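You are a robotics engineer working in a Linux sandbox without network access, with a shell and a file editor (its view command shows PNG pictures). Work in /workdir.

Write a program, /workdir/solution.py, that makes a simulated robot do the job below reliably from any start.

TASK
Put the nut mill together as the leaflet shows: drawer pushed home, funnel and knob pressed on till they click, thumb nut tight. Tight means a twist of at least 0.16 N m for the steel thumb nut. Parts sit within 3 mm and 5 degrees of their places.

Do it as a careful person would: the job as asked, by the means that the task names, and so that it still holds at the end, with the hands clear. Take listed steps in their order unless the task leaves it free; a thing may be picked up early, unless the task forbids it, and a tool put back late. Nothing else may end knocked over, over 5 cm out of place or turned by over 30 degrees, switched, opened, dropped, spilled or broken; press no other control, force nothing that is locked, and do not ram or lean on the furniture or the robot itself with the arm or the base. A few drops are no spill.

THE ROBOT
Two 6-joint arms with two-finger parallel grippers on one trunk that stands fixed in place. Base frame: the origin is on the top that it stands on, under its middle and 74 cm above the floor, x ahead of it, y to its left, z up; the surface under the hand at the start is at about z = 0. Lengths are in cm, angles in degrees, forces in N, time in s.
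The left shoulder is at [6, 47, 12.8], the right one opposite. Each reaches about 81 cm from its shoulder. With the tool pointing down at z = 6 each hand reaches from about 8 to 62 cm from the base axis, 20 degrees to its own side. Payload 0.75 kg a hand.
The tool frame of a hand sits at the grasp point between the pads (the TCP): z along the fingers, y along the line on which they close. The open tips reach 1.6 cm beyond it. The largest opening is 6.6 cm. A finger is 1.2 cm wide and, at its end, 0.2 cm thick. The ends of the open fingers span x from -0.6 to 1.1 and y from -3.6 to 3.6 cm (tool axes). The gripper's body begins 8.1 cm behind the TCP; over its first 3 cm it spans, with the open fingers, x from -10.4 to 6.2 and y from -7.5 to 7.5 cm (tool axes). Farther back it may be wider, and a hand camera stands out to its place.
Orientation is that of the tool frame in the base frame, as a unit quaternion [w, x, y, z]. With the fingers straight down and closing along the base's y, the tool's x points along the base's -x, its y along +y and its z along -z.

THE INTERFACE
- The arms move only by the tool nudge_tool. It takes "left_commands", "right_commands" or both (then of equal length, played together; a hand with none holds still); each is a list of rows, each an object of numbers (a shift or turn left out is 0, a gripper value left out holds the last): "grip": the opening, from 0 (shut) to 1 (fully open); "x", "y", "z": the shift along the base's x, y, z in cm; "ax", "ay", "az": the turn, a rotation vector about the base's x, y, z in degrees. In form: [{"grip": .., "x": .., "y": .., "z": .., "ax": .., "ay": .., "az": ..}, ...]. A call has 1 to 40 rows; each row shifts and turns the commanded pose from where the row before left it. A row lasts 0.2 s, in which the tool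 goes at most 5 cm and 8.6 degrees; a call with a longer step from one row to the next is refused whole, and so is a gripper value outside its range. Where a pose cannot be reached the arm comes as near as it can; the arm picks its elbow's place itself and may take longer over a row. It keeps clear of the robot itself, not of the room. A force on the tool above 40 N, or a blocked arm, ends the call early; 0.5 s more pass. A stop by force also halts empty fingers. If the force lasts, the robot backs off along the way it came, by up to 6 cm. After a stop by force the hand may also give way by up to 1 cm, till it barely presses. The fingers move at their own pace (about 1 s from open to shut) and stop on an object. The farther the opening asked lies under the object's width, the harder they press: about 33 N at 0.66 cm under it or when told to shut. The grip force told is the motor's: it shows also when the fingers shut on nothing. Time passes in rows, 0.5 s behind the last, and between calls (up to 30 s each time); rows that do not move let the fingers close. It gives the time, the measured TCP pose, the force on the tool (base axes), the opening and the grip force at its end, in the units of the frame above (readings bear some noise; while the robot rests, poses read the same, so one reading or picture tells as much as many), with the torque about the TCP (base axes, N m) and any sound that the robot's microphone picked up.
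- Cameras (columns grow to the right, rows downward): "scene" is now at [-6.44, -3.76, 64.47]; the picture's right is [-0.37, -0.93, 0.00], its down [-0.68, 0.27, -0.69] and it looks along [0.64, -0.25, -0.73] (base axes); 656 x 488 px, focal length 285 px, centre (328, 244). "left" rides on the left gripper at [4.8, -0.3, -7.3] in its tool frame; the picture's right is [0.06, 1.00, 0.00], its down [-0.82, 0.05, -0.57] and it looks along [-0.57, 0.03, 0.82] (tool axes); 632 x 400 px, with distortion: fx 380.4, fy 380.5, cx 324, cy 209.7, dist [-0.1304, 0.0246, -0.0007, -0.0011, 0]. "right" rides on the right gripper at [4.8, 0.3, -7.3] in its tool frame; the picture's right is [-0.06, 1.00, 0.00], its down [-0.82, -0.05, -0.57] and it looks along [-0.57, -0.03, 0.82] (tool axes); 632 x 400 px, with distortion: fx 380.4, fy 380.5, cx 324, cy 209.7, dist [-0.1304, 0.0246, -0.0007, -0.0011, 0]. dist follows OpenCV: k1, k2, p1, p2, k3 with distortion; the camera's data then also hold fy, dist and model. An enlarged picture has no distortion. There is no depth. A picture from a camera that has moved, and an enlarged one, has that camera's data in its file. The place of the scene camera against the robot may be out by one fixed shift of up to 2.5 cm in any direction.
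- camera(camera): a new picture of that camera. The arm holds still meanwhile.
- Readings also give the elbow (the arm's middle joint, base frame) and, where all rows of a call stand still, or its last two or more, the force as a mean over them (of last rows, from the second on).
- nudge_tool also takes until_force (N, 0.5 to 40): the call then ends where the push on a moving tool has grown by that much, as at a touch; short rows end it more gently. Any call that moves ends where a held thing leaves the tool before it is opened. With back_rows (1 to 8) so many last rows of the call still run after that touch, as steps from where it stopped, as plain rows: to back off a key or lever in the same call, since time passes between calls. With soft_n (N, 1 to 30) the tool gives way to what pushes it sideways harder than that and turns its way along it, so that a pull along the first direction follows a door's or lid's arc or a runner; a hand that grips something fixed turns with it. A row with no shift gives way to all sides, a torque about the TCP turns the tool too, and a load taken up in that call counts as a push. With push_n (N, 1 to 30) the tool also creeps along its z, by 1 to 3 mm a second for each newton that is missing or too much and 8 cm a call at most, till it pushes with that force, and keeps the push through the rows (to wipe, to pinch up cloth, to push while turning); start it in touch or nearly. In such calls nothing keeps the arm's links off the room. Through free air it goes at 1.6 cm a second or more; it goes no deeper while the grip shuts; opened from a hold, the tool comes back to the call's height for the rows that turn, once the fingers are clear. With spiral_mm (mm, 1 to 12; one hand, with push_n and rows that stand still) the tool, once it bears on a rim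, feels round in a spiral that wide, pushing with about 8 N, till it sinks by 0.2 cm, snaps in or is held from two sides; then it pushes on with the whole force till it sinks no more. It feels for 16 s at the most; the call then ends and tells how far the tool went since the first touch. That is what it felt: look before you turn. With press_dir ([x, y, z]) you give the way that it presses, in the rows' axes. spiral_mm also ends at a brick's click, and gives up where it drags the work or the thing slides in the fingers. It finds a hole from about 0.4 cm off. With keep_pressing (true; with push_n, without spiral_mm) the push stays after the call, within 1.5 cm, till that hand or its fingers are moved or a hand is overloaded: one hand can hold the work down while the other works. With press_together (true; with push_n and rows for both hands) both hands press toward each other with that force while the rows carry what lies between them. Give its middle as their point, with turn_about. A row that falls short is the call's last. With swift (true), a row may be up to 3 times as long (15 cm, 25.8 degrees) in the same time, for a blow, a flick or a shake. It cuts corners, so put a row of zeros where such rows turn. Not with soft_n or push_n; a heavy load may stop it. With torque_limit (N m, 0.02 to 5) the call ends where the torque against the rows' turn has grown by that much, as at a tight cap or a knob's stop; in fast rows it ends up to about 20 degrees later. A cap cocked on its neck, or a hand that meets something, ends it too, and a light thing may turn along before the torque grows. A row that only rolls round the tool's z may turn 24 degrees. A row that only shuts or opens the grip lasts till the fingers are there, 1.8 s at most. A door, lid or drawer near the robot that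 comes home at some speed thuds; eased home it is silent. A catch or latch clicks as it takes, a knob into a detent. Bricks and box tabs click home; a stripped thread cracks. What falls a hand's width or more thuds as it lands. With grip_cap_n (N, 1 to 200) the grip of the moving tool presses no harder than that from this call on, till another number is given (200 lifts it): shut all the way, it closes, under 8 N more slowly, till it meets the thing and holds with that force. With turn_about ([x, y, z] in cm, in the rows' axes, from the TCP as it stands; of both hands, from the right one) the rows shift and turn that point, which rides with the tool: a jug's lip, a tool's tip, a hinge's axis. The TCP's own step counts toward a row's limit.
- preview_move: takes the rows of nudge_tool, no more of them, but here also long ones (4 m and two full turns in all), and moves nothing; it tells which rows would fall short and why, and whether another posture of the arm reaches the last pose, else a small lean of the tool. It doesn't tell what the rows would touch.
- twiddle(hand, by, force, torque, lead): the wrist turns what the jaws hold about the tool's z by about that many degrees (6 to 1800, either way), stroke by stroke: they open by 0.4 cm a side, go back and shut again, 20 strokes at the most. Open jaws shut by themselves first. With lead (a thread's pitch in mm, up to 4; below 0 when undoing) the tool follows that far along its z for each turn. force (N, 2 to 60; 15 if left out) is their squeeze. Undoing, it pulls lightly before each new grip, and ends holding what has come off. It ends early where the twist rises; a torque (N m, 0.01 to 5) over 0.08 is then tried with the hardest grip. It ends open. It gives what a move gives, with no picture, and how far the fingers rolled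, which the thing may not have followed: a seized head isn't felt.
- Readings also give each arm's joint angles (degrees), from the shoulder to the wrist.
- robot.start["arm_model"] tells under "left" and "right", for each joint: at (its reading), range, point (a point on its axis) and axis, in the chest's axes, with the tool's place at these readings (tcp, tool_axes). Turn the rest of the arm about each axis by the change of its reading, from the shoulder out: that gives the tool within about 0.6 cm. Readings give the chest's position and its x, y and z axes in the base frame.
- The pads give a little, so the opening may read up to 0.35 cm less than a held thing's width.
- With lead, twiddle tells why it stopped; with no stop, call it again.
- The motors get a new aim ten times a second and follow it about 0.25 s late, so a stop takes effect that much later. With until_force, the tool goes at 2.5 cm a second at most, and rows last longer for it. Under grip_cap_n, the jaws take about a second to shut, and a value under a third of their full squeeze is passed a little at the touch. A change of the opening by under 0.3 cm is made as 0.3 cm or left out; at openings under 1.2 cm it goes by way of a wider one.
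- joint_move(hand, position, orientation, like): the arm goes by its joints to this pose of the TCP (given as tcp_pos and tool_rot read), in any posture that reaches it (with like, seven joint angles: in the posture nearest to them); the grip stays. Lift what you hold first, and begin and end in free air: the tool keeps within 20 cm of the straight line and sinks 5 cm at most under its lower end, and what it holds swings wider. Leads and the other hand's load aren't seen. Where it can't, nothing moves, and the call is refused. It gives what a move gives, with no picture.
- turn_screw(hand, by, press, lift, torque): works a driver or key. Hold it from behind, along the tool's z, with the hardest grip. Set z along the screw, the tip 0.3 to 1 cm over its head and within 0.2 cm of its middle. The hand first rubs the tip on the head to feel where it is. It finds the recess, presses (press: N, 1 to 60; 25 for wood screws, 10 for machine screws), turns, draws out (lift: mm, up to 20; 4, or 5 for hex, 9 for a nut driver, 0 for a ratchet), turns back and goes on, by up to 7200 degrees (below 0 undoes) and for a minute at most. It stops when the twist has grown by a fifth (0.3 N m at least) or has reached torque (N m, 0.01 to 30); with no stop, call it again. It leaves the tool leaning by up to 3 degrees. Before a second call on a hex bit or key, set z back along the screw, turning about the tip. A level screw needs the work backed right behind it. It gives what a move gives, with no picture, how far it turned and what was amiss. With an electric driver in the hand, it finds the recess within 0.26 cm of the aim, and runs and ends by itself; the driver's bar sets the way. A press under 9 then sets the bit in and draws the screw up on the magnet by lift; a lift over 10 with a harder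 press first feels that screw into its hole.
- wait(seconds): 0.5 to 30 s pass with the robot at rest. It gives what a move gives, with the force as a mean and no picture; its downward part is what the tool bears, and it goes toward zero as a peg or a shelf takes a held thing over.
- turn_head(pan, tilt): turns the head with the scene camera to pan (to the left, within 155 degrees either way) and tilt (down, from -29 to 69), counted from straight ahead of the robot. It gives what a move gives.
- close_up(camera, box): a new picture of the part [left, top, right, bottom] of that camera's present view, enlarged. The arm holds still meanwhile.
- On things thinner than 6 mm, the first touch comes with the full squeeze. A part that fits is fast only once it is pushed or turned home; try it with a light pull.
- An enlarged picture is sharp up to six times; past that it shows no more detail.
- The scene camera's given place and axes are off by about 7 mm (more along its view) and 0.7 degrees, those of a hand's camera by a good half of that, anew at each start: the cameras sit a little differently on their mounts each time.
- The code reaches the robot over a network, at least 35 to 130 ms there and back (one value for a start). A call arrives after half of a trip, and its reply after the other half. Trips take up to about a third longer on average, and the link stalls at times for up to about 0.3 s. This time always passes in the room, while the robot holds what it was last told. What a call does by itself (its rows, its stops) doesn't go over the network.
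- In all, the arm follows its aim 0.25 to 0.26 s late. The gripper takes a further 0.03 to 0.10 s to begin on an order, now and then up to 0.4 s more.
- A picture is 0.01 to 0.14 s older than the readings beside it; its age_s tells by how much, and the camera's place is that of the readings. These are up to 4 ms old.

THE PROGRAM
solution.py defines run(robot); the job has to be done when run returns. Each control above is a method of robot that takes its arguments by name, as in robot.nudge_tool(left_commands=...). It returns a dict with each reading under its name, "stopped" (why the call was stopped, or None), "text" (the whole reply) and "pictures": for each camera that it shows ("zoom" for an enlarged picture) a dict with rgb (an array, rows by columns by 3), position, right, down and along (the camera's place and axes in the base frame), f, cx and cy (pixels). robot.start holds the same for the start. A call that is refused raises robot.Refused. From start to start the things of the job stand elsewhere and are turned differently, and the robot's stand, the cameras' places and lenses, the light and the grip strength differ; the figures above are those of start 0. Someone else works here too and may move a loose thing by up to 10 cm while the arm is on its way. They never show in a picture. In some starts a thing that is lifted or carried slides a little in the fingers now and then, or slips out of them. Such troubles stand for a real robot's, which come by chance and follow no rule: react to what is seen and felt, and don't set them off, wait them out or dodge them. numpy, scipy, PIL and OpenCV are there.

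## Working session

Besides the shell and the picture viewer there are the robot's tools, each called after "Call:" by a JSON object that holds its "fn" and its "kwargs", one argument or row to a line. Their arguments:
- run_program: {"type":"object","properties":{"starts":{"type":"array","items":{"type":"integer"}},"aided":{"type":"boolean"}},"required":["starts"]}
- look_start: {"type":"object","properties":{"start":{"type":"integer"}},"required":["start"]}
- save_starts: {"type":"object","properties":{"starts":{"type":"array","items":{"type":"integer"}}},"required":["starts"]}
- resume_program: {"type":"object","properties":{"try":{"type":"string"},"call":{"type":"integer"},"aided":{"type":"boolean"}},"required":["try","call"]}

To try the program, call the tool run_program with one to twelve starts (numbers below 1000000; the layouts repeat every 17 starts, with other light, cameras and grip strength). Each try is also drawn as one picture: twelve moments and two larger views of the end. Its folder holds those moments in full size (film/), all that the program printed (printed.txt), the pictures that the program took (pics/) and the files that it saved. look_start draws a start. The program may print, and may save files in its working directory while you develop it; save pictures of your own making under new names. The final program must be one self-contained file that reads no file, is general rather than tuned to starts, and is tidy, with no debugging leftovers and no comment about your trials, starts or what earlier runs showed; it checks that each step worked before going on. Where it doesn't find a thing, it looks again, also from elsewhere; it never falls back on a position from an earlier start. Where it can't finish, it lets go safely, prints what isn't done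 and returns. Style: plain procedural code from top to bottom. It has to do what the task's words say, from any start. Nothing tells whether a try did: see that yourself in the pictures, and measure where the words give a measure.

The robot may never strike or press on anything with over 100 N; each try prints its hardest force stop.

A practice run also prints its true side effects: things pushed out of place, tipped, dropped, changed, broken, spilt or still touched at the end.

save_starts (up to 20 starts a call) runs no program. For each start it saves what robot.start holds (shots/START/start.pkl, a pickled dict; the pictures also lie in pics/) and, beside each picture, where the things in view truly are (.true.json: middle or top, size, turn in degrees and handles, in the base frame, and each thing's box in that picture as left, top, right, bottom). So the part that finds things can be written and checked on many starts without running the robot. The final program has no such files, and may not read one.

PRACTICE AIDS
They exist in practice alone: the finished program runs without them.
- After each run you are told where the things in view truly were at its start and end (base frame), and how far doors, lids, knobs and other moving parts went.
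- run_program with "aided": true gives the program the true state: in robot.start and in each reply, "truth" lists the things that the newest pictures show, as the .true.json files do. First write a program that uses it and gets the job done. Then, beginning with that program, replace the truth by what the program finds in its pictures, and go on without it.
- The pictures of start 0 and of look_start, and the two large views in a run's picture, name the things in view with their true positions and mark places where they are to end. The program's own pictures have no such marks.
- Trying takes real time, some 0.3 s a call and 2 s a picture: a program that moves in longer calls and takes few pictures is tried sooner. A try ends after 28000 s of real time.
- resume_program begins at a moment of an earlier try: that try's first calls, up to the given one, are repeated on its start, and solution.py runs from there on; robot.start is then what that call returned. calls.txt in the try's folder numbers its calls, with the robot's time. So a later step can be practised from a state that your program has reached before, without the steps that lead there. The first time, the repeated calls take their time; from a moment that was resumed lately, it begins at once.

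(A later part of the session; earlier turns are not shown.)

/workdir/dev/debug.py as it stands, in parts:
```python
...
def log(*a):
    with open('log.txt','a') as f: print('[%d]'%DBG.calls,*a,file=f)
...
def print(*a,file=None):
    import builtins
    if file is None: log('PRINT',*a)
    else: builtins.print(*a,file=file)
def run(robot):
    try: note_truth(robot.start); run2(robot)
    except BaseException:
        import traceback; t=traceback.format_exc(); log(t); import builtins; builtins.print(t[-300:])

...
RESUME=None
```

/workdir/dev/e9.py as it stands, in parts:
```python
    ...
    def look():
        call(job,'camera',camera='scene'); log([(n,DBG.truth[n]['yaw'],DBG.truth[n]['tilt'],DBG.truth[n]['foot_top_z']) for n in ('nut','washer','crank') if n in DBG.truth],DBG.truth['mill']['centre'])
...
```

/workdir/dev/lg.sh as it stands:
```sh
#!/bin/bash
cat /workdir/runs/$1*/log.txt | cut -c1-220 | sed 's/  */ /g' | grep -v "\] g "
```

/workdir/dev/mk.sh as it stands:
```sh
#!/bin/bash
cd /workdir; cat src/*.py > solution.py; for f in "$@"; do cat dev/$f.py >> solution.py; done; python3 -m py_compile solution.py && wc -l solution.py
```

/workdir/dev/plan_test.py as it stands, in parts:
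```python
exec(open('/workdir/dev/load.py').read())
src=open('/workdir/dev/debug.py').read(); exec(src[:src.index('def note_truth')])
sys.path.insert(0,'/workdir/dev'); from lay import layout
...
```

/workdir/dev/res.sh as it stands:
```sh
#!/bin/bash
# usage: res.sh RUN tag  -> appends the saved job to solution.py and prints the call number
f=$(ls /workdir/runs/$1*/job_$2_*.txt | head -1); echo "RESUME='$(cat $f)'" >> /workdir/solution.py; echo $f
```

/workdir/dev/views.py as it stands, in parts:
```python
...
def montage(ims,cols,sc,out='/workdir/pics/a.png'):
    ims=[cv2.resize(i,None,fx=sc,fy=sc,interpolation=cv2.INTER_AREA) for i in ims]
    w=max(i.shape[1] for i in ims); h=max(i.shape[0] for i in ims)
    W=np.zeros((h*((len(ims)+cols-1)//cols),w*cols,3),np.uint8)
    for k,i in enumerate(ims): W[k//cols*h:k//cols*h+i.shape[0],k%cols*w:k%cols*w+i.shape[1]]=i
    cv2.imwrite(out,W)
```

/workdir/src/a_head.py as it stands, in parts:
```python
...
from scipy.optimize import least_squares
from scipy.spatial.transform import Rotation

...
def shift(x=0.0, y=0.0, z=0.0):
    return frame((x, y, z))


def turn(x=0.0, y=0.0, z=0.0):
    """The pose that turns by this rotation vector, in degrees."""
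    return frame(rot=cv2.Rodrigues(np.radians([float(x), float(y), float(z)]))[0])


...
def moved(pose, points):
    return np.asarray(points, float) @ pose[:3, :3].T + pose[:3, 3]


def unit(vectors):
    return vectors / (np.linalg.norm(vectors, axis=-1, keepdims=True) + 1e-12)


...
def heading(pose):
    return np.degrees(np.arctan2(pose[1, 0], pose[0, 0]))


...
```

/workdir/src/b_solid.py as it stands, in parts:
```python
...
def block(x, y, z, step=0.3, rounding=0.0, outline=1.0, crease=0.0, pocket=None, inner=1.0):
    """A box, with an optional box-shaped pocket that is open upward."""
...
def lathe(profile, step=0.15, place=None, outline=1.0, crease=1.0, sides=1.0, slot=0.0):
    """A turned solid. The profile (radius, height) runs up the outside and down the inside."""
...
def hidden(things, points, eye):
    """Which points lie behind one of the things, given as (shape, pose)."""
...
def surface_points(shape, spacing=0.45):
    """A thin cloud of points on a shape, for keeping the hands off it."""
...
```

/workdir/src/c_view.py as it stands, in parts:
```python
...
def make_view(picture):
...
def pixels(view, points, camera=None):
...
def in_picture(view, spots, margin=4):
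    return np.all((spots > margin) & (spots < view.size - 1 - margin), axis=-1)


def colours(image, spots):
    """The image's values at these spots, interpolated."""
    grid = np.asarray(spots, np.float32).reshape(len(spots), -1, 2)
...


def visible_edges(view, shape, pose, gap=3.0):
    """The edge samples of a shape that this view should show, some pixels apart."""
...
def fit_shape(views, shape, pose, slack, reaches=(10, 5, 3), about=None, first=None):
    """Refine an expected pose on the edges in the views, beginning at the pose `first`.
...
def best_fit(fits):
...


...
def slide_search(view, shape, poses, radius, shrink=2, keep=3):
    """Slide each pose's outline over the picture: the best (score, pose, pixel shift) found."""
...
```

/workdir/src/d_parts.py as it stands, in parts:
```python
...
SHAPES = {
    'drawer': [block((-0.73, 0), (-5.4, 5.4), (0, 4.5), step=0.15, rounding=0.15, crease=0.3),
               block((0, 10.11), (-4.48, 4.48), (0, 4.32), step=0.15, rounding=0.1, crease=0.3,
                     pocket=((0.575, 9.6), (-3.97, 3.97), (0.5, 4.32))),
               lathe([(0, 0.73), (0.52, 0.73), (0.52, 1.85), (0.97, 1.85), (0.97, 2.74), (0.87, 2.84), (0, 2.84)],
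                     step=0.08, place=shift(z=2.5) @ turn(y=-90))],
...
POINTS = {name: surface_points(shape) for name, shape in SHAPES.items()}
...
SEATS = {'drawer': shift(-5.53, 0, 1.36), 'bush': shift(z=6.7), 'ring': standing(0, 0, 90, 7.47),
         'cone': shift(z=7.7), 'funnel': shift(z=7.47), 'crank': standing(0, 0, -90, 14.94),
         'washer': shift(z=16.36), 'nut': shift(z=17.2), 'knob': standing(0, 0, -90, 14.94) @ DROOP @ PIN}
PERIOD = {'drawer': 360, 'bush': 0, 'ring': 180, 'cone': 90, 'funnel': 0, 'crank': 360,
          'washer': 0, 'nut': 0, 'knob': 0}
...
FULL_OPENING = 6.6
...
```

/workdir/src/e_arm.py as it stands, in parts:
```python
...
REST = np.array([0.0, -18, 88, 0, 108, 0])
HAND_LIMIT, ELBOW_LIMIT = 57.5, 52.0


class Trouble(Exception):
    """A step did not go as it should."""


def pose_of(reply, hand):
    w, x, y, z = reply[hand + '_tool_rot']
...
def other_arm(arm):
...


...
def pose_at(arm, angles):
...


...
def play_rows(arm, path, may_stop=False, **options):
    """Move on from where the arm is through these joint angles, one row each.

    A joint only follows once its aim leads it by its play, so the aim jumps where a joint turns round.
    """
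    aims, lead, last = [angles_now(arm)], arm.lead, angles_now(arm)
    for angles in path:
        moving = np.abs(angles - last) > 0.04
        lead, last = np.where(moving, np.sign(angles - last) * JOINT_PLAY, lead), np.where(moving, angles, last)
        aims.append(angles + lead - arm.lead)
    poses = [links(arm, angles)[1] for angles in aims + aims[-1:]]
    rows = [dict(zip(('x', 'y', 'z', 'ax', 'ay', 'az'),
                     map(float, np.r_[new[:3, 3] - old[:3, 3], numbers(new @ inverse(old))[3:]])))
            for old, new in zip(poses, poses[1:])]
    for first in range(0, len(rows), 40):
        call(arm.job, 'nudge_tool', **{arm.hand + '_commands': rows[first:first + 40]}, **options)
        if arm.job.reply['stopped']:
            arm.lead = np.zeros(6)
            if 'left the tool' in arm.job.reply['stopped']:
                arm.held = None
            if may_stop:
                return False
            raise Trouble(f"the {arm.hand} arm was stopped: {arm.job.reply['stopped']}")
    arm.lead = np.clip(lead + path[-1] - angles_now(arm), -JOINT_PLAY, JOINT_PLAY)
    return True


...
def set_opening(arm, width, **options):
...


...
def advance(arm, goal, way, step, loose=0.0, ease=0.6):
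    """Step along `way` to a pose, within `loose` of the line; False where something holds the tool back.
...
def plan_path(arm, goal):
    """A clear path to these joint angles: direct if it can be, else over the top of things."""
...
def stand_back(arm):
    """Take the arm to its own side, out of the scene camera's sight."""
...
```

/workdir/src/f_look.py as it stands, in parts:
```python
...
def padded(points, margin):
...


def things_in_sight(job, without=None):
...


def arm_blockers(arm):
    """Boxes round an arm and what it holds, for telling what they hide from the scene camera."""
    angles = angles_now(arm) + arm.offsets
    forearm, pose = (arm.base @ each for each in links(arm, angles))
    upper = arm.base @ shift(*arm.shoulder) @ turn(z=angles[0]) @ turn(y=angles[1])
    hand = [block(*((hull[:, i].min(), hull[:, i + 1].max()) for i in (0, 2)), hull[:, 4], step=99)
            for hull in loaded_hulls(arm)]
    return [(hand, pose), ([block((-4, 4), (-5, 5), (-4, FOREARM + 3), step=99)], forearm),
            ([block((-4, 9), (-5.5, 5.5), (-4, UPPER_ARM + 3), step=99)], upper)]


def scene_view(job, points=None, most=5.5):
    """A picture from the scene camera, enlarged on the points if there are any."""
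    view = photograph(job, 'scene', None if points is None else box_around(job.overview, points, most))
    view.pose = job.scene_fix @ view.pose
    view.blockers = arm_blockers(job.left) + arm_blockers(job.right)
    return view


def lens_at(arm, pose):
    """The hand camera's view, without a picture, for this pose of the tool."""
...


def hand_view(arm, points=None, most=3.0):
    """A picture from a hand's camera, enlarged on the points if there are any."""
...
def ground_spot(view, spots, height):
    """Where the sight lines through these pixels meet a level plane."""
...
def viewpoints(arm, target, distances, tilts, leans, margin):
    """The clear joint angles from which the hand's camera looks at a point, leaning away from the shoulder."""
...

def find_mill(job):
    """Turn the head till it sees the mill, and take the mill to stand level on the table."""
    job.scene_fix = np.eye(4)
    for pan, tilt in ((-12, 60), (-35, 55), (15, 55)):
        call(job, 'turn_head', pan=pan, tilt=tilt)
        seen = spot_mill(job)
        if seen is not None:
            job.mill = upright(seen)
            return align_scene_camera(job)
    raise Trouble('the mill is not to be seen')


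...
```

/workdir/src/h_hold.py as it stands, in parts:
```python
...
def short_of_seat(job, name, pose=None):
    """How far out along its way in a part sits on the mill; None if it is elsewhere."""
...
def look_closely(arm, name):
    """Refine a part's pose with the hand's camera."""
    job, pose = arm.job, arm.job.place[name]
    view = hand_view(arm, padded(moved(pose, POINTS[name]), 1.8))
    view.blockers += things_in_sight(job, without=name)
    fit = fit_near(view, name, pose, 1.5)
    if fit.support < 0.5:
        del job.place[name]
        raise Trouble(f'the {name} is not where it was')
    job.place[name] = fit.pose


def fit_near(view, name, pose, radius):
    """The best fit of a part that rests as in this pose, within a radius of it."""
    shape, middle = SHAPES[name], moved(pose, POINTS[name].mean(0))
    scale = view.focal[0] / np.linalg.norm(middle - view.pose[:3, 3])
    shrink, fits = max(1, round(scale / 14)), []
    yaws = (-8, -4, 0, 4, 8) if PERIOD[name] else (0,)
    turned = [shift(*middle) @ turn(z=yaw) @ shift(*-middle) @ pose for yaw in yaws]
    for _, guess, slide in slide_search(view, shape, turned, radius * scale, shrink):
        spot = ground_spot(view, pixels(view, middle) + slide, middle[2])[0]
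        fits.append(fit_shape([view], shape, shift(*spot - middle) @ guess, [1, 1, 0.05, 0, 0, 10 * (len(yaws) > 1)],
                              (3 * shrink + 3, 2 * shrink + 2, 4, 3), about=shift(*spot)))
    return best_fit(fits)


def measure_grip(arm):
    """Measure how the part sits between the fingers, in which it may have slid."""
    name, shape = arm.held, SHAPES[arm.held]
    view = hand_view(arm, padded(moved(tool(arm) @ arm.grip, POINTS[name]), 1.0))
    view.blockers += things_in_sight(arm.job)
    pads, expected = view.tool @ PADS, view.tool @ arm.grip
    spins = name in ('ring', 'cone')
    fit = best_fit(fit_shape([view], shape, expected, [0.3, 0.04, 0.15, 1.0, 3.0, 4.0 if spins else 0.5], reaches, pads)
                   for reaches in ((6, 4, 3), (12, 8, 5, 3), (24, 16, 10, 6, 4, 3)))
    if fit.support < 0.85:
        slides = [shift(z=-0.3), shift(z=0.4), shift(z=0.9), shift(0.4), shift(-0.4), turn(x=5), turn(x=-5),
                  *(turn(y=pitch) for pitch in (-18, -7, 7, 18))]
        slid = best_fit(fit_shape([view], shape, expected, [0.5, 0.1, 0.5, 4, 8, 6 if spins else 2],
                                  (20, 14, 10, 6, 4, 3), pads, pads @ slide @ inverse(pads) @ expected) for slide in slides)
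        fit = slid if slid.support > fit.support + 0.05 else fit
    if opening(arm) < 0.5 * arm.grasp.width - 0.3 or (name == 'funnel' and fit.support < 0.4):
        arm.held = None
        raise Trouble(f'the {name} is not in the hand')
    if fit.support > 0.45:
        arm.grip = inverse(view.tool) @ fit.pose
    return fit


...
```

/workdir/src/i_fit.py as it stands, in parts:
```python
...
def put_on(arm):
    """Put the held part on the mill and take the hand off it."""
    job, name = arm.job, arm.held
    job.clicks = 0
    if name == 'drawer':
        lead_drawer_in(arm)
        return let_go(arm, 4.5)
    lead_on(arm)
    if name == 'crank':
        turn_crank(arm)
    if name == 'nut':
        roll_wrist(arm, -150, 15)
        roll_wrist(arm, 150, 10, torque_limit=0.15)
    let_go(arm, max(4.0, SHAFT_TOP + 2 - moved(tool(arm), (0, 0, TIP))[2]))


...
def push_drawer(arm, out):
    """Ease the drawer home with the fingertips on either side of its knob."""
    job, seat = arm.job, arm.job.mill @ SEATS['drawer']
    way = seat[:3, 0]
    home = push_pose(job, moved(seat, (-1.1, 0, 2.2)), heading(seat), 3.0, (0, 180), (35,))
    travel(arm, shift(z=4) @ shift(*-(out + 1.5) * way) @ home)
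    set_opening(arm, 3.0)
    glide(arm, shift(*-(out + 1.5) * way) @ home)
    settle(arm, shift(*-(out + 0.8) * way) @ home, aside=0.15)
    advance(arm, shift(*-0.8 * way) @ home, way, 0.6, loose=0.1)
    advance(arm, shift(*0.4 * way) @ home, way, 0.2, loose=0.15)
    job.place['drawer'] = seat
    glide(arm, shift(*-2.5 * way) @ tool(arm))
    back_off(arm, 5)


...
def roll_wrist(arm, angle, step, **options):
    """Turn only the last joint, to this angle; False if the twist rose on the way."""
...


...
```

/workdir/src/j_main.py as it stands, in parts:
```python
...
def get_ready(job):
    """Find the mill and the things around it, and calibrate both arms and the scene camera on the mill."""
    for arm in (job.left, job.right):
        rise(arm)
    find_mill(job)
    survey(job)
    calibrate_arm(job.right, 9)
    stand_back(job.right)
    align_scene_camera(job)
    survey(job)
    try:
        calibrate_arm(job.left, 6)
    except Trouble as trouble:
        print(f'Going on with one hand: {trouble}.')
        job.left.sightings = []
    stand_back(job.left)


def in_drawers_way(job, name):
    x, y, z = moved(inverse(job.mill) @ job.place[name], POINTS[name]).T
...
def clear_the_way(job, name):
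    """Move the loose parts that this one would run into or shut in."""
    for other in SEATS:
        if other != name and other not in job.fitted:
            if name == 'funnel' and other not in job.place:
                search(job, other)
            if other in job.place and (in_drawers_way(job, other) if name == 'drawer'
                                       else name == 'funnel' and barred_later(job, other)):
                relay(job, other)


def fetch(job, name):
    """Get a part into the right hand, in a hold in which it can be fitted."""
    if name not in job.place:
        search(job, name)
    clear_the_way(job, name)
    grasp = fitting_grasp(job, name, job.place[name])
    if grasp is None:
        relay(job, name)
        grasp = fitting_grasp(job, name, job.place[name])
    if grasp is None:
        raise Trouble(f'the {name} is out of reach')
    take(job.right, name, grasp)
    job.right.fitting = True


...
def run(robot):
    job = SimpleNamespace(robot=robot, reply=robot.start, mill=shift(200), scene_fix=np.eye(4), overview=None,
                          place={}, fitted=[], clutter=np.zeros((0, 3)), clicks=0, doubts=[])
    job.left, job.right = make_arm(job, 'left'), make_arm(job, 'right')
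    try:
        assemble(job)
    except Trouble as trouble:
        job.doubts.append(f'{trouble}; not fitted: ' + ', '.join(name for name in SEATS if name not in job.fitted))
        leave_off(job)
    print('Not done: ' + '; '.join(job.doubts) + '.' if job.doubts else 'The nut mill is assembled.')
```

```bash
cd /workdir; dev/lg.sh 024 | grep -v "settle\|advance True" | cut -c1-150 | head -150
```

```text
[36] cal right 9 0.01 0.01 -0.40 -0.15 -0.09 0.00 -0.29 -0.08 -0.48 -0.29 -0.17 0.02 0.01 -0.01 -0.19 -2.44 -1.59 1.49 -0.90 -0.83 -0.14
[65] cal left 6 2.20 -0.13 0.01 -0.03 -0.06 -0.01 0.14 0.15 -0.31 0.49 -0.12 -0.01 0.17 -0.01 0.05 -2.36 1.16 0.37 -0.00 0.00 -0.00
[66] ===== drawer t 140.8 76
[66] take right drawer cost 0.0 [ 67. 39. 68. 3. 75. -14.]
[69] fit_near drawer 0.83 668 0.02 0.17 -0.10 -0.44 o 1
[78] grip drawer w 1.21 0.78 422 -0.01 -0.13 0.03 -0.66 3.20 -0.08 o 2
[80] grip drawer w 1.21 0.8 425 0.02 -0.02 0.07 0.54 -0.73 0.06 o 3
[82] mill scene True 0.87 592 -0.02 0.00 0.03 o 4
[102] mill scene True 0.9 823 -0.02 0.00 0.02 o 5
[102] SEAT drawer 5.51 sup 0.92 -5.51 -0.07 -0.01 0.00 0.00 -0.27 true ('-5.47 -0.14 0.04 0.00', 0) o 6
[112] MOVED drawer [32.3, -17.6, 3.7] [32.9, -17.6, 3.7] tilt 0
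[113] MOVED drawer [32.9, -17.6, 3.7] [33.6, -17.6, 3.7] tilt 0
[114] MOVED drawer [33.6, -17.6, 3.7] [34.3, -17.7, 3.7] tilt 0
[115] MOVED drawer [34.3, -17.7, 3.7] [35.0, -17.7, 3.7] tilt 0
[126] advance False 11 -0.57 -0.20 -0.07 F -1.20 8.00 -3.50 
[130] mill scene True 0.9 794 0.00 -0.00 0.00 o 7
[130] SEAT drawer 0.54 sup 0.89 -0.54 -0.14 -0.00 0.00 0.00 1.28 true ('-0.56 -0.23 0.04 2.00', 0) o 8
[130] PRINT Trying again: the drawer is not in its place.
[135] mill scene True 0.9 796 -0.00 0.00 0.00 o 9
[136] mill scene True 0.89 792 0.00 -0.00 -0.00 o 10
[136] SEAT drawer 0.54 sup 0.91 -0.54 -0.14 -0.00 0.00 0.00 1.28 true ('-0.56 -0.23 0.04 2.00', 0) o 11
[137] ===== drawer t 241.6 144
[153] advance False 10 -0.60 -0.22 -0.07 F 0.10 9.10 -3.40 
[157] mill scene True 0.89 787 -0.00 -0.00 -0.00 o 12
[157] SEAT drawer 0.13 sup 0.83 -0.13 -0.14 0.00 0.00 0.00 0.83 true ('-0.15 -0.24 0.04 1.00', 0) o 13
[157] ===== bush t 277.0 163
[157] relay bush left 14.99 -9.00 150
[157] take left bush cost 0.0 [-53. 23. 100. 2. 56. -42.]
[159] fit_near bush 0.82 368 -0.04 0.13 0.06 0.00 o 14
[168] grip bush w 1.43 0.89 360 0.02 -0.00 -0.05 0.01 0.27 -0.00 o 15
[170] grip bush w 1.43 0.85 358 -0.00 0.00 0.01 -0.11 -0.04 0.00 o 16
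[174] take right bush cost 0.0 [ 77. 18. 108. 3. 56. -0.]
[178] fit_near bush 0.9 376 -0.04 -0.12 -0.05 0.00 o 17
[192] grip bush w 1.43 0.86 345 -0.01 0.01 -0.01 0.31 0.28 0.00 o 18
[194] grip bush w 1.43 0.84 351 0.01 -0.00 -0.01 0.10 -0.11 -0.00 o 19
[195] mill right True 0.85 372 0.02 -0.01 -0.12 o 20
[217] peck bush True 2.60
[218] MOVED bush [37.5, -17.9, 9.8] [37.5, -17.8, 7.2] tilt 0
[222] mill scene True 0.9 778 -0.02 0.01 0.12 o 21
[222] SEAT bush -0.0 sup 0.98 -0.00 -0.02 -0.00 -0.17 0.14 120.00 true ('0.01 -0.03 0.00 110.00', 0) o 22
[222] ===== ring t 372.4 224
[222] relay ring left 15.00 -9.00 0
[222] take left ring cost 0.0 [-43. 46. 55. 2. 78. 5.]
[225] fit_near ring 0.83 677 0.10 0.00 0.01 -1.42 o 23
[240] grip ring w 5.5 0.83 644 0.03 -0.00 -0.09 -0.06 0.15 -1.23 o 24
[242] grip ring w 5.5 0.82 645 -0.00 -0.00 -0.00 0.04 0.04 0.04 o 25
[249] take right ring cost 0.0 [ 77. 16. 107. 3. 59. -45.]
[253] fit_near ring 0.76 717 0.11 0.12 -0.11 0.26 o 26
[264] grip ring w 5.54 0.81 653 -0.03 0.01 -0.02 0.24 0.09 0.14 o 27
[266] grip ring w 5.52 0.82 637 0.01 -0.00 -0.00 0.02 -0.01 0.03 o 28
[267] mill right True 0.93 260 0.01 0.01 -0.21 o 29
[292] peck ring True 0.03
[297] mill scene True 0.91 677 -0.01 -0.01 0.21 o 30
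[297] SEAT ring -0.03 sup 0.78 -0.03 -0.01 -0.03 0.53 0.89 -178.88 true ('-0.03 -0.01 0.03 -180.00', 0) o 31
[297] ===== cone t 484.3 300
[297] relay cone left 15.00 -9.00 0
[297] take left cone cost 0.0 [-47. 23. 90. 2. 66. -8.]
[299] fit_near cone 0.84 404 0.02 0.13 0.03 -1.56 o 32
[314] grip cone w 2.13 0.77 437 -0.02 0.00 -0.15 0.32 -0.37 -0.06 o 33
[316] grip cone w 2.13 0.77 435 -0.00 -0.00 -0.01 -0.01 -0.10 0.14 o 34
[320] take right cone cost 0.0 [ 77. 13. 104. 3. 64. 1.]
[323] fit_near cone 0.77 418 0.03 0.08 -0.05 -0.30 o 35
[334] grip cone w 2.0 0.75 412 -0.02 0.00 -0.03 0.25 -0.87 -7.27 o 36
[336] grip cone w 2.0 0.74 419 -0.00 -0.01 0.01 0.07 0.09 -0.79 o 37
[337] mill right True 0.9 201 0.01 -0.02 -0.06 o 38
[360] peck cone True 0.07
[364] mill scene True 0.9 587 -0.00 0.01 0.05 o 39
[364] SEAT cone -0.05 sup 0.91 -0.00 -0.01 -0.05 0.20 -0.11 -1.23 true ('-0.09 -0.03 0.00 -1.00', 0) o 40
[364] ===== funnel t 588.8 381
[364] take right funnel cost 0.0 [ 43. -3. 135. -46. 44. 7.]
[367] fit_near funnel 0.81 735 0.07 0.08 0.10 0.00 o 41
[376] grip funnel w 0.2 0.67 581 0.43 0.05 -0.04 -0.18 -2.07 0.16 o 42
[378] grip funnel w 0.2 0.86 582 -0.08 0.08 0.06 0.44 0.61 0.06 o 43
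[379] mill right True 0.74 205 -0.07 0.01 -0.28 o 44
[398] advance False 5 -0.02 0.01 0.15 F 3.60 9.30 4.40 part z 7.70
[398] peck funnel True 0.23
[402] mill scene True 0.83 369 0.11 -0.01 0.30 o 45
[402] SEAT funnel 0.14 sup 0.87 -0.01 0.03 0.14 0.00 -0.03 100.00 true ('0.01 -0.03 0.13 96.00', 0) o 46
[411] advance False 5 0.04 0.01 1.25 F 0.60 0.90 15.80 
[416] nudge_tool TEXT None ['heard: snap']
[419] mill scene True 0.83 373 0.00 0.00 0.00 o 47
[419] SEAT funnel 0.03 sup 0.88 -0.02 0.00 0.03 0.02 -0.04 100.00 true ('0.01 -0.03 0.03 96.00', 0) o 48
[419] ===== crank t 667.6 441
[419] take right crank cost 0.0 [ 37. -9. 145. 3. 46. -88.]
[422] fit_near crank 0.84 296 0.01 0.09 0.08 -0.18 o 49
[431] grip crank w 2.95 0.73 331 0.00 0.01 -0.01 0.15 -1.47 -0.42 o 50
[433] grip crank w 2.95 0.8 324 -0.01 0.00 -0.00 -0.11 0.76 0.11 o 51
[434] mill right True 0.99 248 0.01 -0.02 -0.11 o 52
[452] advance False 5 -0.01 -0.02 0.13 F 0.30 0.10 -0.80 part z 15.07
[452] peck crank True 0.13
[456] mill scene True 0.89 917 -0.03 0.02 0.11 o 53
[456] SEAT crank 0.04 sup 0.84 0.01 -0.02 0.04 0.22 4.02 -0.47 true ('0.10 -0.03 -0.64 -1.00', 4) o 54
[456] ===== washer t 717.2 482
[456] take right washer cost 0.0 [47. 52. 47. 3. 83. 30.]
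[459] fit_near washer 0.82 464 0.01 0.00 0.06 0.00 o 55
[474] grip washer w 2.42 0.83 501 0.09 0.01 -0.02 0.29 0.17 -0.00 o 56
[476] grip washer w 2.42 0.83 517 0.00 0.00 -0.00 0.04 -0.03 0.00 o 57
[477] mill right True 0.95 249 0.03 0.01 -0.11 o 58
[495] peck washer True 0.05
[499] mill scene True 0.89 910 -0.02 -0.01 0.11 o 59
[499] SEAT washer 0.03 sup 0.8 -0.00 -0.00 0.03 1.11 -0.68 0.00 true ('0.01 -0.03 -0.06 0.00', 3) o 60
[499] ===== nut t 774.1 525
[499] take right nut cost 0.0 [ 56. -5. 140. 3. 47. -6.]
[502] fit_near nut 0.74 364 -0.07 0.08 -0.07 0.00 o 61
[513] grip nut w 2.88 0.84 413 -0.03 0.01 -0.04 0.10 0.17 -0.01 o 62
[515] grip nut w 2.88 0.8 426 0.01 0.00 -0.02 -0.20 0.26 -0.00 o 63
[516] mill right True 0.97 251 -0.03 -0.02 -0.06 o 64
[531] advance False 2 0.02 0.03 0.81 F 6.40 4.00 13.20 part z 18.01
[531] peck nut True 0.81
[532] nudge_tool TEXT stopped in row 8 (right hand): the held thing left the tool; the commanded pose is now the measured one ['stopped in row 8 (righ
[532] roll False -113 0.01 1.66 -1.65 19.51 F 2.80 1.40 1.90 0.0
[533] roll True 150 0.04 1.86 -1.69 19.41 F 7.30 5.40 2.80 0.0
[537] mill scene True 0.85 905 0.03 0.02 0.05 o 65
[537] Traceback (most recent call last):
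 File "solution.py", line 1807, in run
 try: note_truth(robot.start); run2(robot)
 ~~~~^^^^^^^
 File "solution.py", line 1751, in run
 assemble(job)
 ~~~~~~~~^^^^^
 File "solution.py", line 1884, in assemble
 if not RESUME: return _assemble(job)
 ~~~~~~~~~^^^^^
 File "solution.py", line 1726, in assemble
 mount(job, name)
 ~~~~~^^^^^^^^^^^
 File "solution.py", line 1827, in g
 r=f(*a,**k)
 File "solution.py", line 1691, in mount
 short = look_at_mill(job, name, 0.4)
 File "solution.py", line 1827, in g
 r=f(*a,**k)
 File "solution.py", line 1350, in look_at_mill
 view.blockers = things_in_sight(job, without=name)
 ~~~~~~~~~~~~~~~^^^^^^^^^^^^^^^^^^^
 File "solution.py", line 869, in things_in_sight
 return [(MILL, job.mill)] + [(SHAPES[name], pose) for name, pose in job.place.items() if name != without]
 ~~~~~~^^^^^^
KeyError: None
```

```bash
cd /workdir; cat > dev/sub.py <<'E'
def sub(f,a,b):
    f='/workdir/'+f; s=open(f).read(); assert s.count(a)==1,(f,a,s.count(a)); open(f,'w').write(s.replace(a,b))
def span(f,a,b,new):
    f='/workdir/'+f; s=open(f).read(); i=s.index(a); j=s.index(b,i) if b else len(s); open(f,'w').write(s[:i]+new+s[j:])
E
python3 - <<'E'
exec(open('dev/sub.py').read())
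sub('src/i_fit.py',"        roll_wrist(arm, -150, 15)\n","")
sub('src/i_fit.py',"heading(seat), 3.0, (0, 180), (35,))","heading(seat), 4.8, (0, 180), (35,))")
sub('src/i_fit.py',"    set_opening(arm, 3.0)\n","    set_opening(arm, 4.8)\n")
sub('src/i_fit.py',"moved(seat, (-1.1, 0, 2.2))","moved(seat, (-1.3, 0, 2.2))")
sub('src/i_fit.py',"advance(arm, shift(*0.4 * way) @ home, way, 0.2, loose=0.15)","advance(arm, shift(*0.7 * way) @ home, way, 0.2, loose=0.35)")
sub('src/e_arm.py',"""                arm.held = None
            if may_stop:
""","""                arm.held = None
            elif may_stop:
""")
sub('dev/debug.py',"log(t); import builtins; builtins.print(t[-300:])","log(t[-700:]); import builtins; builtins.print(t[-100:])")
E
dev/mk.sh debug hooks e11; dev/res.sh 024 nut
```

```text
1914 solution.py
/workdir/runs/024_start0/job_nut_499.txt
```

Call:
{"fn": "resume_program", "kwargs": {
  "try": "runs/024_start0",
  "call": 499,
  "aided": true
}}

```text
start 0: the program ran to its end; ended at 774 s after 0 calls; force stops 0; side effects: none; picture: runs/025_start0/film.png
truly, at the start (base frame, cm): red mill body middle [33.6, -17.5, 9.2], turned -94.0 degrees; wooden mill drawer middle [28.9, 3.1, 2.3], turned -100.0 degrees; toothed ring middle [47.5, 10.5, 1.5], turned -2.0 degrees; brass bush middle [32.3, 13.6, 0.5], turned -131.0 degrees; grinding cone middle [37.2, 14.9, 4.3], turned -84.0 degrees; iron crank middle [25.3, -36.6, 1.1], turned -56.0 degrees; black washer middle [43.5, -4.6, 0.4], turned -29.0 degrees; cream feed funnel middle [40.2, -34.2, 3.2], turned 100.0 degrees; wooden crank knob middle [39.2, -48.7, 1.6], turned 163.0 degrees; steel thumb nut middle [19.1, -26.2, 0.8], turned -89.0 degrees; green hopper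 lid middle [29.5, 23.0, 1.6], turned 90.0 degrees; leaflet middle [61.5, -15.9, 13.3], turned -89.0 degrees; hopper middle [44.5, 33.0, 3.9], turned 90.0 degrees; green portion slide middle [29.5, 35.3, 1.6], turned 0.0 degrees; steel spout middle [38.7, 42.7, 2.0], turned 90.0 degrees; long sleeve middle [46.0, 46.5, 5.6], turned 90.0 degrees
truly, at the end (base frame, cm): red mill body middle [33.6, -17.5, 9.2], turned -94.0 degrees; wooden mill drawer middle [35.4, -17.8, 3.7], turned -93.0 degrees; toothed ring middle [37.5, -17.8, 9.0], turned -94.0 degrees; brass bush middle [37.5, -17.8, 7.2], turned 106.0 degrees; grinding cone middle [37.5, -17.8, 12.0], turned -5.0 degrees; iron crank middle [37.1, -21.9, 15.8], turned -95.0 degrees; black washer middle [37.5, -17.8, 16.8], turned -4.0 degrees; cream feed funnel middle [37.5, -17.8, 10.7], turned 92.0 degrees; wooden crank knob middle [39.2, -48.7, 1.6], turned 163.0 degrees; steel thumb nut middle [19.1, -26.2, 0.8], turned -89.0 degrees; long sleeve middle [46.0, 46.5, 5.6], turned 90.0 degrees; steel spout middle [38.7, 42.7, 2.0], turned 90.0 degrees; filler base middle [27.5, 55.5, 8.7], turned -90.0 degrees; green portion slide middle [29.5, 35.3, 1.6], turned 0.0 degrees; hopper middle [44.5, 33.0, 3.9], turned 90.0 degrees; long sleeve middle [46.0, 64.5, 5.6], turned 90.0 degrees
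 = make_view(start['pictures'][hand])
                     ~~~~~~~~~~~~~~~~~^^^^^^
KeyError: 'left'
```

```bash
cd /workdir; dev/lg.sh 025 | grep -v "settle\|advance True" | cut -c1-150 | head -150
```

```text
[0] Traceback (most recent call last):
 File "solution.py", line 1806, in run
 try: note_truth(robot.start); run2(robot)
 ~~~~^^^^^^^
 File "solution.py", line 1748, in run
 job.left, job.right = make_arm(job, 'left'), make_arm(job, 'right')
 ~~~~~~~~^^^^^^^^^^^^^
 File "solution.py", line 563, in make_arm
 lens = make_view(start['pictures'][hand])
 ~~~~~~~~~~~~~~~~~^^^^^^
KeyError: 'left'
```

```bash
cd /workdir; cat >> dev/hooks.py <<'E'
_make_arm=make_arm
def make_arm(job,hand): return None if RESUME else _make_arm(job,hand)
E
dev/mk.sh debug hooks e11; dev/res.sh 024 nut
```

```text
1916 solution.py
/workdir/runs/024_start0/job_nut_499.txt
```

Call:
{"fn": "resume_program", "kwargs": {
  "try": "runs/024_start0",
  "call": 499,
  "aided": true
}}

```text
start 0: the program ran to its end; ended at 1041 s after 163 calls; force stops 0; side effects: none; picture: runs/026_start0/film.png
truly, at the start (base frame, cm): red mill body middle [33.6, -17.5, 9.2], turned -94.0 degrees; wooden mill drawer middle [28.9, 3.1, 2.3], turned -100.0 degrees; toothed ring middle [47.5, 10.5, 1.5], turned -2.0 degrees; brass bush middle [32.3, 13.6, 0.5], turned -131.0 degrees; grinding cone middle [37.2, 14.9, 4.3], turned -84.0 degrees; iron crank middle [25.3, -36.6, 1.1], turned -56.0 degrees; black washer middle [43.5, -4.6, 0.4], turned -29.0 degrees; cream feed funnel middle [40.2, -34.2, 3.2], turned 100.0 degrees; wooden crank knob middle [39.2, -48.7, 1.6], turned 163.0 degrees; steel thumb nut middle [19.1, -26.2, 0.8], turned -89.0 degrees; green hopper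 lid middle [29.5, 23.0, 1.6], turned 90.0 degrees; leaflet middle [61.5, -15.9, 13.3], turned -89.0 degrees; hopper middle [44.5, 33.0, 3.9], turned 90.0 degrees; green portion slide middle [29.5, 35.3, 1.6], turned 0.0 degrees; steel spout middle [38.7, 42.7, 2.0], turned 90.0 degrees; long sleeve middle [46.0, 46.5, 5.6], turned 90.0 degrees
truly, at the end (base frame, cm): red mill body middle [33.6, -17.6, 9.2], turned -94.0 degrees; wooden mill drawer middle [35.4, -17.8, 3.7], turned -93.0 degrees; toothed ring middle [37.5, -17.9, 9.0], turned -94.0 degrees; grinding cone middle [37.5, -17.8, 12.0], turned -9.0 degrees; iron crank middle [36.9, -21.9, 15.8], turned -99.0 degrees; black washer middle [37.5, -17.9, 16.8], turned -12.0 degrees; cream feed funnel middle [37.5, -17.8, 10.7], turned 92.0 degrees; wooden crank knob middle [36.1, -26.4, 16.9], turned -178.0 degrees; steel thumb nut middle [37.5, -17.8, 18.0], turned -103.0 degrees; long sleeve middle [46.0, 46.5, 5.6], turned 90.0 degrees; steel spout middle [38.7, 42.7, 2.0], turned 90.0 degrees; filler base middle [27.5, 55.5, 8.7], turned -90.0 degrees; green portion slide middle [29.5, 35.3, 1.6], turned 0.0 degrees; hopper middle [44.5, 33.0, 3.9], turned 90.0 degrees; long sleeve middle [46.0, 64.5, 5.6], turned 90.0 degrees; peg board middle [46.0, 55.5, 1.5], turned -90.0 degrees
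```

```bash
cd /workdir; dev/lg.sh 026 | grep -v "settle\|advance True" | cut -c1-150 | head -150
```

```text
[499] ===== nut t 774.2 0
[499] take right nut cost 0.0 [ 56. -5. 140. 3. 47. -6.]
[502] fit_near nut 0.75 367 -0.06 0.09 -0.04 0.00 o 1
[513] grip nut w 2.88 0.84 416 -0.04 0.01 -0.03 0.03 0.29 -0.00 o 2
[515] grip nut w 2.88 0.81 419 0.00 0.01 -0.01 -0.33 0.11 -0.00 o 3
[516] mill right True 0.97 235 -0.03 -0.01 -0.09 o 4
[530] advance False 3 0.03 0.03 0.79 F 7.70 6.60 11.00 part z 17.99
[530] peck nut True 0.79
[531] roll True 150 0.06 0.02 -0.00 19.55 F -1.80 -1.40 3.30 2.9
[535] mill scene True 0.9 843 0.02 0.01 0.08 o 5
[535] SEAT nut 0.83 sup 0.79 -0.00 -0.01 0.83 -0.38 -0.45 100.00 true ('0.01 -0.03 0.70 105.00', 0) o 6
[538] mill right True 0.98 342 0.06 0.01 -0.01 o 7
[548] roll True 149 0.06 0.05 0.20 19.60 F 4.30 5.00 9.30 2.86
[557] roll True 149 0.07 -0.00 0.08 19.65 F 7.70 6.00 6.60 2.86
[564] roll True 149 0.03 -0.04 0.03 19.56 F 3.50 2.30 -0.40 2.86
[570] roll True 149 0.04 0.03 0.22 19.37 F 11.70 12.30 2.20 2.86
[576] roll True 149 0.09 -0.02 0.02 19.30 F 10.50 7.90 1.40 2.86
[582] roll True 150 0.06 -0.05 -0.00 19.08 F 6.30 5.60 6.00 2.86
[587] nudge_tool TEXT stopped in row 23 (right hand): the torque grew by the amount asked; the commanded pose is now the measured one ['stopped in row
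[587] roll False 59 -0.15 -0.22 0.10 19.18 F -1.90 -2.30 0.20 2.86
[597] roll True -30 0.21 -0.07 -0.09 19.07 F -2.80 -3.60 0.00 2.82
[598] roll True -29 0.26 -0.07 -0.09 19.07 F -1.90 -4.20 0.20 2.82
[599] roll True -28 0.31 -0.07 -0.09 19.07 F -2.10 -2.50 0.40 2.82
[600] roll True -26 0.22 -0.07 -0.09 19.07 F -4.60 -6.20 0.00 2.82
[601] roll True -25 0.31 -0.07 -0.08 19.07 F -3.80 -4.40 0.10 2.82
[602] roll True -23 0.36 -0.08 -0.08 19.07 F -3.00 -3.40 -0.40 2.82
[603] roll True -22 0.31 -0.08 -0.08 19.07 F -3.80 -4.80 0.40 2.82
[604] roll True -20 0.37 -0.08 -0.08 19.07 F -1.10 -2.50 -0.30 2.82
[605] roll True -19 0.36 -0.08 -0.08 19.07 F 3.90 1.40 0.70 2.82
[609] mill scene True 0.89 849 -0.06 -0.01 0.01 o 8
[609] SEAT nut 0.14 sup 0.88 -0.01 -0.00 0.14 -0.24 -0.47 100.00 true ('0.01 -0.03 0.00 -99.00', 0) o 9
[609] ===== knob t 976.1 248
[609] take right knob cost 0.0 [ -4. 9. 119. 3. 54. -3.]
[612] fit_near knob 0.84 179 0.03 -0.08 0.02 0.00 o 10
[622] grip knob w 2.49 0.85 205 -0.05 0.01 -0.02 -0.24 -0.56 0.00 o 11
[624] grip knob w 2.49 0.9 195 0.01 -0.00 0.55 0.38 -0.03 0.00 o 12
[625] crank right 0.85 341 -0.03 -0.01 0.01 -0.09 3.91 -3.41 o 13
[638] peck knob True -0.01
[642] mill scene True 0.89 853 -0.00 -0.00 -0.00 o 14
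[642] crank scene 0.82 248 -0.00 0.03 0.02 -0.14 3.76 -3.95 o 15
[642] SEAT knob -0.05 sup 0.92 0.05 -0.57 -0.06 0.01 -0.39 -83.95 true ('0.01 -0.59 -0.11 -84.00', 4) o 16
[657] advance False 7 0.15 0.12 1.01 F 6.10 4.10 9.40 
[659] nudge_tool TEXT None ['heard: snap']
[662] mill scene True 0.9 853 0.00 0.00 0.00 o 17
[662] crank scene 0.83 250 0.00 0.03 0.03 -0.20 3.63 -5.04 o 18
[662] SEAT knob -0.14 sup 0.94 -0.01 -0.75 -0.14 0.24 -0.51 -85.04 true ('0.02 -0.79 -0.21 -84.00', 4) o 19
[662] PRINT The nut mill is assembled.
```

```bash
cd /workdir; cat > src/g_find.py <<'E'


# ---------------------------------------------------------------- finding the parts

WORK_AREA = np.array([[-3.0, -58.0], [58.0, 30.0]])


def in_work_area(points):
    return np.all((WORK_AREA[0] < points[..., :2]) & (points[..., :2] < WORK_AREA[1]), axis=-1)


def table_grid(low, high, step):
    x, y = np.meshgrid(np.arange(low[0], high[0], step), np.arange(low[1], high[1], step), indexing='ij')
    return np.dstack([x, y, 0 * x])


def silhouette(view, things, grow=0.0):
    """The pixels that these things cover, each of their solids taken `grow` larger."""
    mask = np.zeros(view.rgb.shape[:2], np.uint8)
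    for shape, pose in things:
        for solid in shape:
            if solid.kind in ('block', 'lathe'):
                spots = pixels(view, padded(moved(pose @ solid.place, solid.rows[:, :3]), grow))
                cv2.fillConvexPoly(mask, cv2.convexHull(np.round(spots).astype(np.int32)), 1)
    return mask > 0


def unlike_table(view, known):
    """The pixels whose colour is not that of the table, in light or in shade."""
    spots = pixels(view, table_grid(*WORK_AREA, 1.0).reshape(-1, 3))
    spots = spots[in_picture(view, spots)]
    spots = spots[colours((~known).astype(np.float32), spots) > 0.9]
    logs = np.log(view.soft + 6)
    table = colours(logs, spots)
    for _ in range(3):
        tint = np.abs((table - np.median(table, 0)) @ [1, 0, -1])
        table = table[tint <= np.quantile(tint, 0.75)]
    red, green, blue = np.moveaxis(logs - np.median(table, 0), 2, 0)
    return np.hypot((red - green) / 0.1, (blue - green) / 0.15) + np.maximum(-green - 0.6, green - 0.3).clip(0) * 3 > 1


def fit_near(view, name, pose, radius, yaws):
    """The best fit of a part that rests as in this pose, turned by one of the yaws and within a radius of it."""
    shape, middle = SHAPES[name], moved(pose, POINTS[name].mean(0))
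    scale = view.focal[0] / np.linalg.norm(middle - view.pose[:3, 3])
    shrink, fits = max(1, round(scale / (14 if np.ptp(POINTS[name]) < 6 else 8))), []
    turned = [shift(*middle) @ turn(z=yaw) @ shift(*-middle) @ pose for yaw in yaws]
    for _, guess, slide in slide_search(view, shape, turned, radius * scale, shrink):
        spot = ground_spot(view, pixels(view, middle) + slide, middle[2])[0]
        fits.append(fit_shape([view], shape, shift(*spot - middle) @ guess, [1, 1, 0.05, 0, 0, 10 * (len(yaws) > 1)],
                              (3 * shrink + 3, 2 * shrink + 2, 4, 3), about=shift(*spot)))
    return best_fit(fits)


def missing_parts(job):
    return [name for name in SEATS if name not in (*job.place, job.left.held, job.right.held)]


def spot_part(job, view, name, patch):
    """The best fit of a part to a patch of the table; its support counts for less where little of it shows."""
    centre = POINTS[name].mean(0)
    eye = view.pose[:3, 3]
    spot = patch.mean(0) + (eye - patch.mean(0)) * centre[2] / eye[2]
    radius = np.linalg.norm(patch - patch.mean(0), axis=1).max() + 1.5
    fit = fit_near(view, name, shift(*spot - centre), radius, range(0, PERIOD[name] or 1, 10))
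    if fit.pose is not None:
        whole = len(visible_edges(SimpleNamespace(**{**vars(view), 'blockers': []}), SHAPES[name], fit.pose).point)
        fit.support *= min(1.0, 0.5 + fit.count / (whole + 1)) * in_work_area(fit.pose[:3, 3])
    return fit


def spot_parts(job, view, look):
    """Look closely, by `look`, at each patch in the view that is not table, for the parts that are missing."""
    known = silhouette(view, view.blockers + things_in_sight(job), 0.35) | (view.free < 1)
    spots = np.argwhere(unlike_table(view, known) & ~known)[:, ::-1]
    spots = spots[in_work_area(ground_spot(view, spots, 0.0))]
    mask = np.zeros(known.shape, np.uint8)
    mask[spots[:, 1], spots[:, 0]] = 1
    mask = cv2.morphologyEx(cv2.morphologyEx(mask, cv2.MORPH_OPEN, np.ones((2, 2))), cv2.MORPH_CLOSE, np.ones((5, 5)))
    count, labels = cv2.connectedComponents(mask)
    patches = []
    for label in range(1, count):
        spots = np.argwhere(labels == label)[:, ::-1]
        patch = ground_spot(view, spots, 0.0)
        area = len(patch) * (np.linalg.norm(patch.mean(0) - view.pose[:3, 3]) / view.focal[0]) ** 2
        if area > 0.4:
            patches.append((area, spots, patch))
    for area, spots, patch in sorted(patches, key=lambda each: -each[0])[:24]:
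        close = None
        while True:
            patch = patch[~hidden(things_in_sight(job), patch, view.pose[:3, 3])]
            left = area * len(patch) / len(spots)
            names = [name for name in missing_parts(job) if left > 0.05 * np.ptp(POINTS[name]) ** 2]
            if not names:
                break
            close = close or look(padded(patch, 2.5))
            sight = SimpleNamespace(**{**vars(close), 'blockers': close.blockers + things_in_sight(job),
                                       'free': close.free * ~silhouette(close, things_in_sight(job), 0.1)})
            fits = {name: spot_part(job, sight, name, patch) for name in names}
            name = max(fits, key=lambda each: fits[each].support)
            if fits[name].support < 0.62:
                break
            job.place[name] = fits[name].pose


def map_clutter(job):
    """Take what else stands on the table for heaps that rise from their near edges, and keep their points."""
    view, step = job.overview, 1.5
    low, eye = np.array([-4.0, -56.0]), view.pose[:3, 3]
    ground = table_grid(low, (108, 66), step)
    spots = pixels(view, ground)
    known = silhouette(view, view.blockers + things_in_sight(job), 0.6)
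    strange, covered = (colours(mask.astype(np.float32), spots) > 0.5 for mask in (unlike_table(view, known), known))
    heaps = cv2.morphologyEx((strange & ~covered & in_picture(view, spots)).astype(np.uint8), cv2.MORPH_OPEN, np.ones((2, 2)))
    _, labels, stats, _ = cv2.connectedComponentsWithStats(heaps)
    areas = stats[labels, cv2.CC_STAT_AREA] * heaps * step ** 2
    large = areas > 300
    for _ in range(20):
        large |= covered & (cv2.dilate(large.astype(np.uint8), np.ones((1, 3))) > 0)
    heaps = large | (areas > 15)
    points = ground[heaps]
    inward, depth, inside = unit((eye - points) * [1, 1, 0]), np.full(len(points), step), np.ones(len(points), bool)
    for distance in np.arange(step, 45, step):
        cells = np.round(((points + distance * inward)[:, :2] - low) / step).astype(int)
        inside &= heaps[tuple(np.clip(cells, 0, np.array(heaps.shape) - 1).T)]
        depth += step * inside
    points = points + (eye - points) * 0.6 * depth[:, None] / eye[2]
    points = points[points[:, 0] < 72]
    job.clutter = np.vstack([points[np.unique(np.round(points / 1.5), axis=0, return_index=True)[1]], ROBOT_POINTS])


def survey(job, parts=True):
    """With both hands out of the way, find anew the loose parts and the clutter that the scene camera sees."""
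    stand_back(job.right)
    stand_back(job.left)
    job.overview = scene_view(job)
    if parts:
        for name, pose in list(job.place.items()):
            others = job.overview.blockers + things_in_sight(job, without=name)
            covered = hidden(others, moved(pose, POINTS[name]), job.overview.pose[:3, 3]).mean()
            if covered < 0.3 and name not in job.fitted and short_of_seat(job, name) is None:
                del job.place[name]
        spot_parts(job, scene_view(job, table_grid(*WORK_AREA, 4.0).reshape(-1, 3)), lambda points: scene_view(job, points))
    map_clutter(job)


def cells_in_sight(job, arm, angles, cells):
    lens = lens_at(arm, pose_at(arm, angles))
    spots = pixels(lens, cells)
    seen = in_picture(lens, spots, 25) & (spots[:, 1] < lens.centre[1])
    seen &= np.linalg.norm(cells - lens.pose[:3, 3], axis=1) < 45
    seen[seen] = ~hidden(things_in_sight(job), cells[seen], lens.pose[:3, 3])
    return seen


def search(job, names):
    """Look for these parts with the hands' cameras, first where the scene camera cannot see."""
    cells = table_grid(*WORK_AREA, 1.5).reshape(-1, 3) + (0, 0, 0.3)
    taken = hidden(things_in_sight(job) + [(ROBOT, np.eye(4))], cells, (30, -15, 1e4))
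    cells = cells[~taken & (KDTree(job.clutter[:, :2]).query(cells[:, :2])[0] > 1.5)]
    doubt = np.where(hidden(things_in_sight(job), cells, job.overview.pose[:3, 3]), 1.0, 0.05)
    neighbours = KDTree(cells).query_ball_point(cells, 6)
    for _ in range(14):
        if all(name in job.place for name in names):
            return survey(job, parts=False)
        middle = np.argmax([doubt[near].sum() for near in neighbours])
        options = [(doubt[cells_in_sight(job, arm, angles, cells)].sum() / (1 + (arm is job.left)), arm, angles)
                   for arm in (job.right, job.left) if arm.sightings and arm.held is None
                   for angles in viewpoints(arm, cells[middle], (24, 32), (-30, -15, 0, 15), (0, 20), 2.5)
                   if pose_at(arm, angles)[2, 3] > 14]
        doubt[neighbours[middle]] *= 0.5
        if options:
            _, arm, angles = max(options, key=lambda option: option[0])
            stand_back(other_arm(arm))
            play_rows(arm, plan_path(arm, angles))
            set_opening(arm, FULL_OPENING)
            spot_parts(job, hand_view(arm), lambda points: hand_view(arm, points, most=2.0))
            doubt[cells_in_sight(job, arm, angles, cells)] *= 0.02
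    if not all(name in job.place for name in names):
        raise Trouble('the ' + ' and '.join(name for name in names if name not in job.place) + ' cannot be found')
E
python3 - <<'E'
exec(open('dev/sub.py').read())
span('src/h_hold.py',"def fit_near(","def measure_grip(","")
sub('src/h_hold.py',"fit = fit_near(view, name, pose, 1.5)","fit = fit_near(view, name, pose, 1.5, (-8, -4, 0, 4, 8) if PERIOD[name] else (0,))")
sub('src/a_head.py',"from scipy.spatial.transform","from scipy.spatial import KDTree\nfrom scipy.spatial.transform")
sub('src/e_arm.py',"HAND_LIMIT, ELBOW_LIMIT = 57.5, 52.0\n","""HAND_LIMIT, ELBOW_LIMIT = 57.5, 52.0
ROBOT = [lathe([(0, 0), (5, 0), (5, 1), (3, 1), (3, 56), (0, 56)], step=1.5)] + [
    solid for y in (-47, 47) for solid in (
        lathe([(0, 0), (10.8, 0), (10.8, 2), (0, 2)], step=1.5, place=shift(6, y)),
        lathe([(0, 2), (7.5, 2), (7.5, 9), (5.5, 15), (0, 15)], step=1.5, place=shift(6, y)),
        block((-20, 0), (y - 6, y + 6), (0, 8), step=1.5))]
ROBOT_POINTS = surface_points(ROBOT, 1.5)
""")
sub('src/f_look.py',"""hull[:, 4], step=99)""","""hull[:, 4], step=1.0)""")
sub('src/f_look.py',"""FOREARM + 3), step=99)""","""FOREARM + 3), step=2.0)""")
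sub('src/f_look.py',"""UPPER_ARM + 3), step=99)""","""UPPER_ARM + 3), step=2.0)""")
sub('src/f_look.py',"view.blockers = arm_blockers(job.left) + arm_blockers(job.right)","view.blockers = [(ROBOT, np.eye(4))] + arm_blockers(job.left) + arm_blockers(job.right)")
f='src/j_main.py'
sub(f,"""    find_mill(job)
    survey(job)
""","""    job.place = {}
    find_mill(job)
    survey(job, parts=False)
""")
sub(f,"""    stand_back(job.left)


def in_drawers_way""","""    search(job, list(SEATS))


def in_drawers_way""")
sub(f,"search(job, other)","search(job, [other])")
sub(f,"search(job, name)","search(job, [name])")
sub(f,"clutter=np.zeros((0, 3))","clutter=ROBOT_POINTS")
E
cat > dev/t5.py <<'E'
exec(open('/workdir/dev/views.py').read())
ims=[]
for s in range(int(sys.argv[1]),int(sys.argv[2])):
    st=pickle.load(open('/workdir/shots/%d/start.pkl'%s,'rb')); v=make_view(st['pictures']['scene'])
    m=unlike_table(v,np.zeros(v.rgb.shape[:2],bool))
    im=v.rgb[...,::-1].astype(np.uint8).copy(); im[m]=im[m]*.4+np.array([150,0,150])
    sp=pixels(v,table_grid(*WORK_AREA,2).reshape(-1,3)); lo=np.maximum(sp.min(0),0).astype(int); hi=sp.max(0).astype(int)
    ims.append(im[lo[1]:lo[1]+260,lo[0]:lo[0]+440])
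montage(ims,3,1)
E
python3 dev/t5.py 0 17
```

```text
(no output)
```

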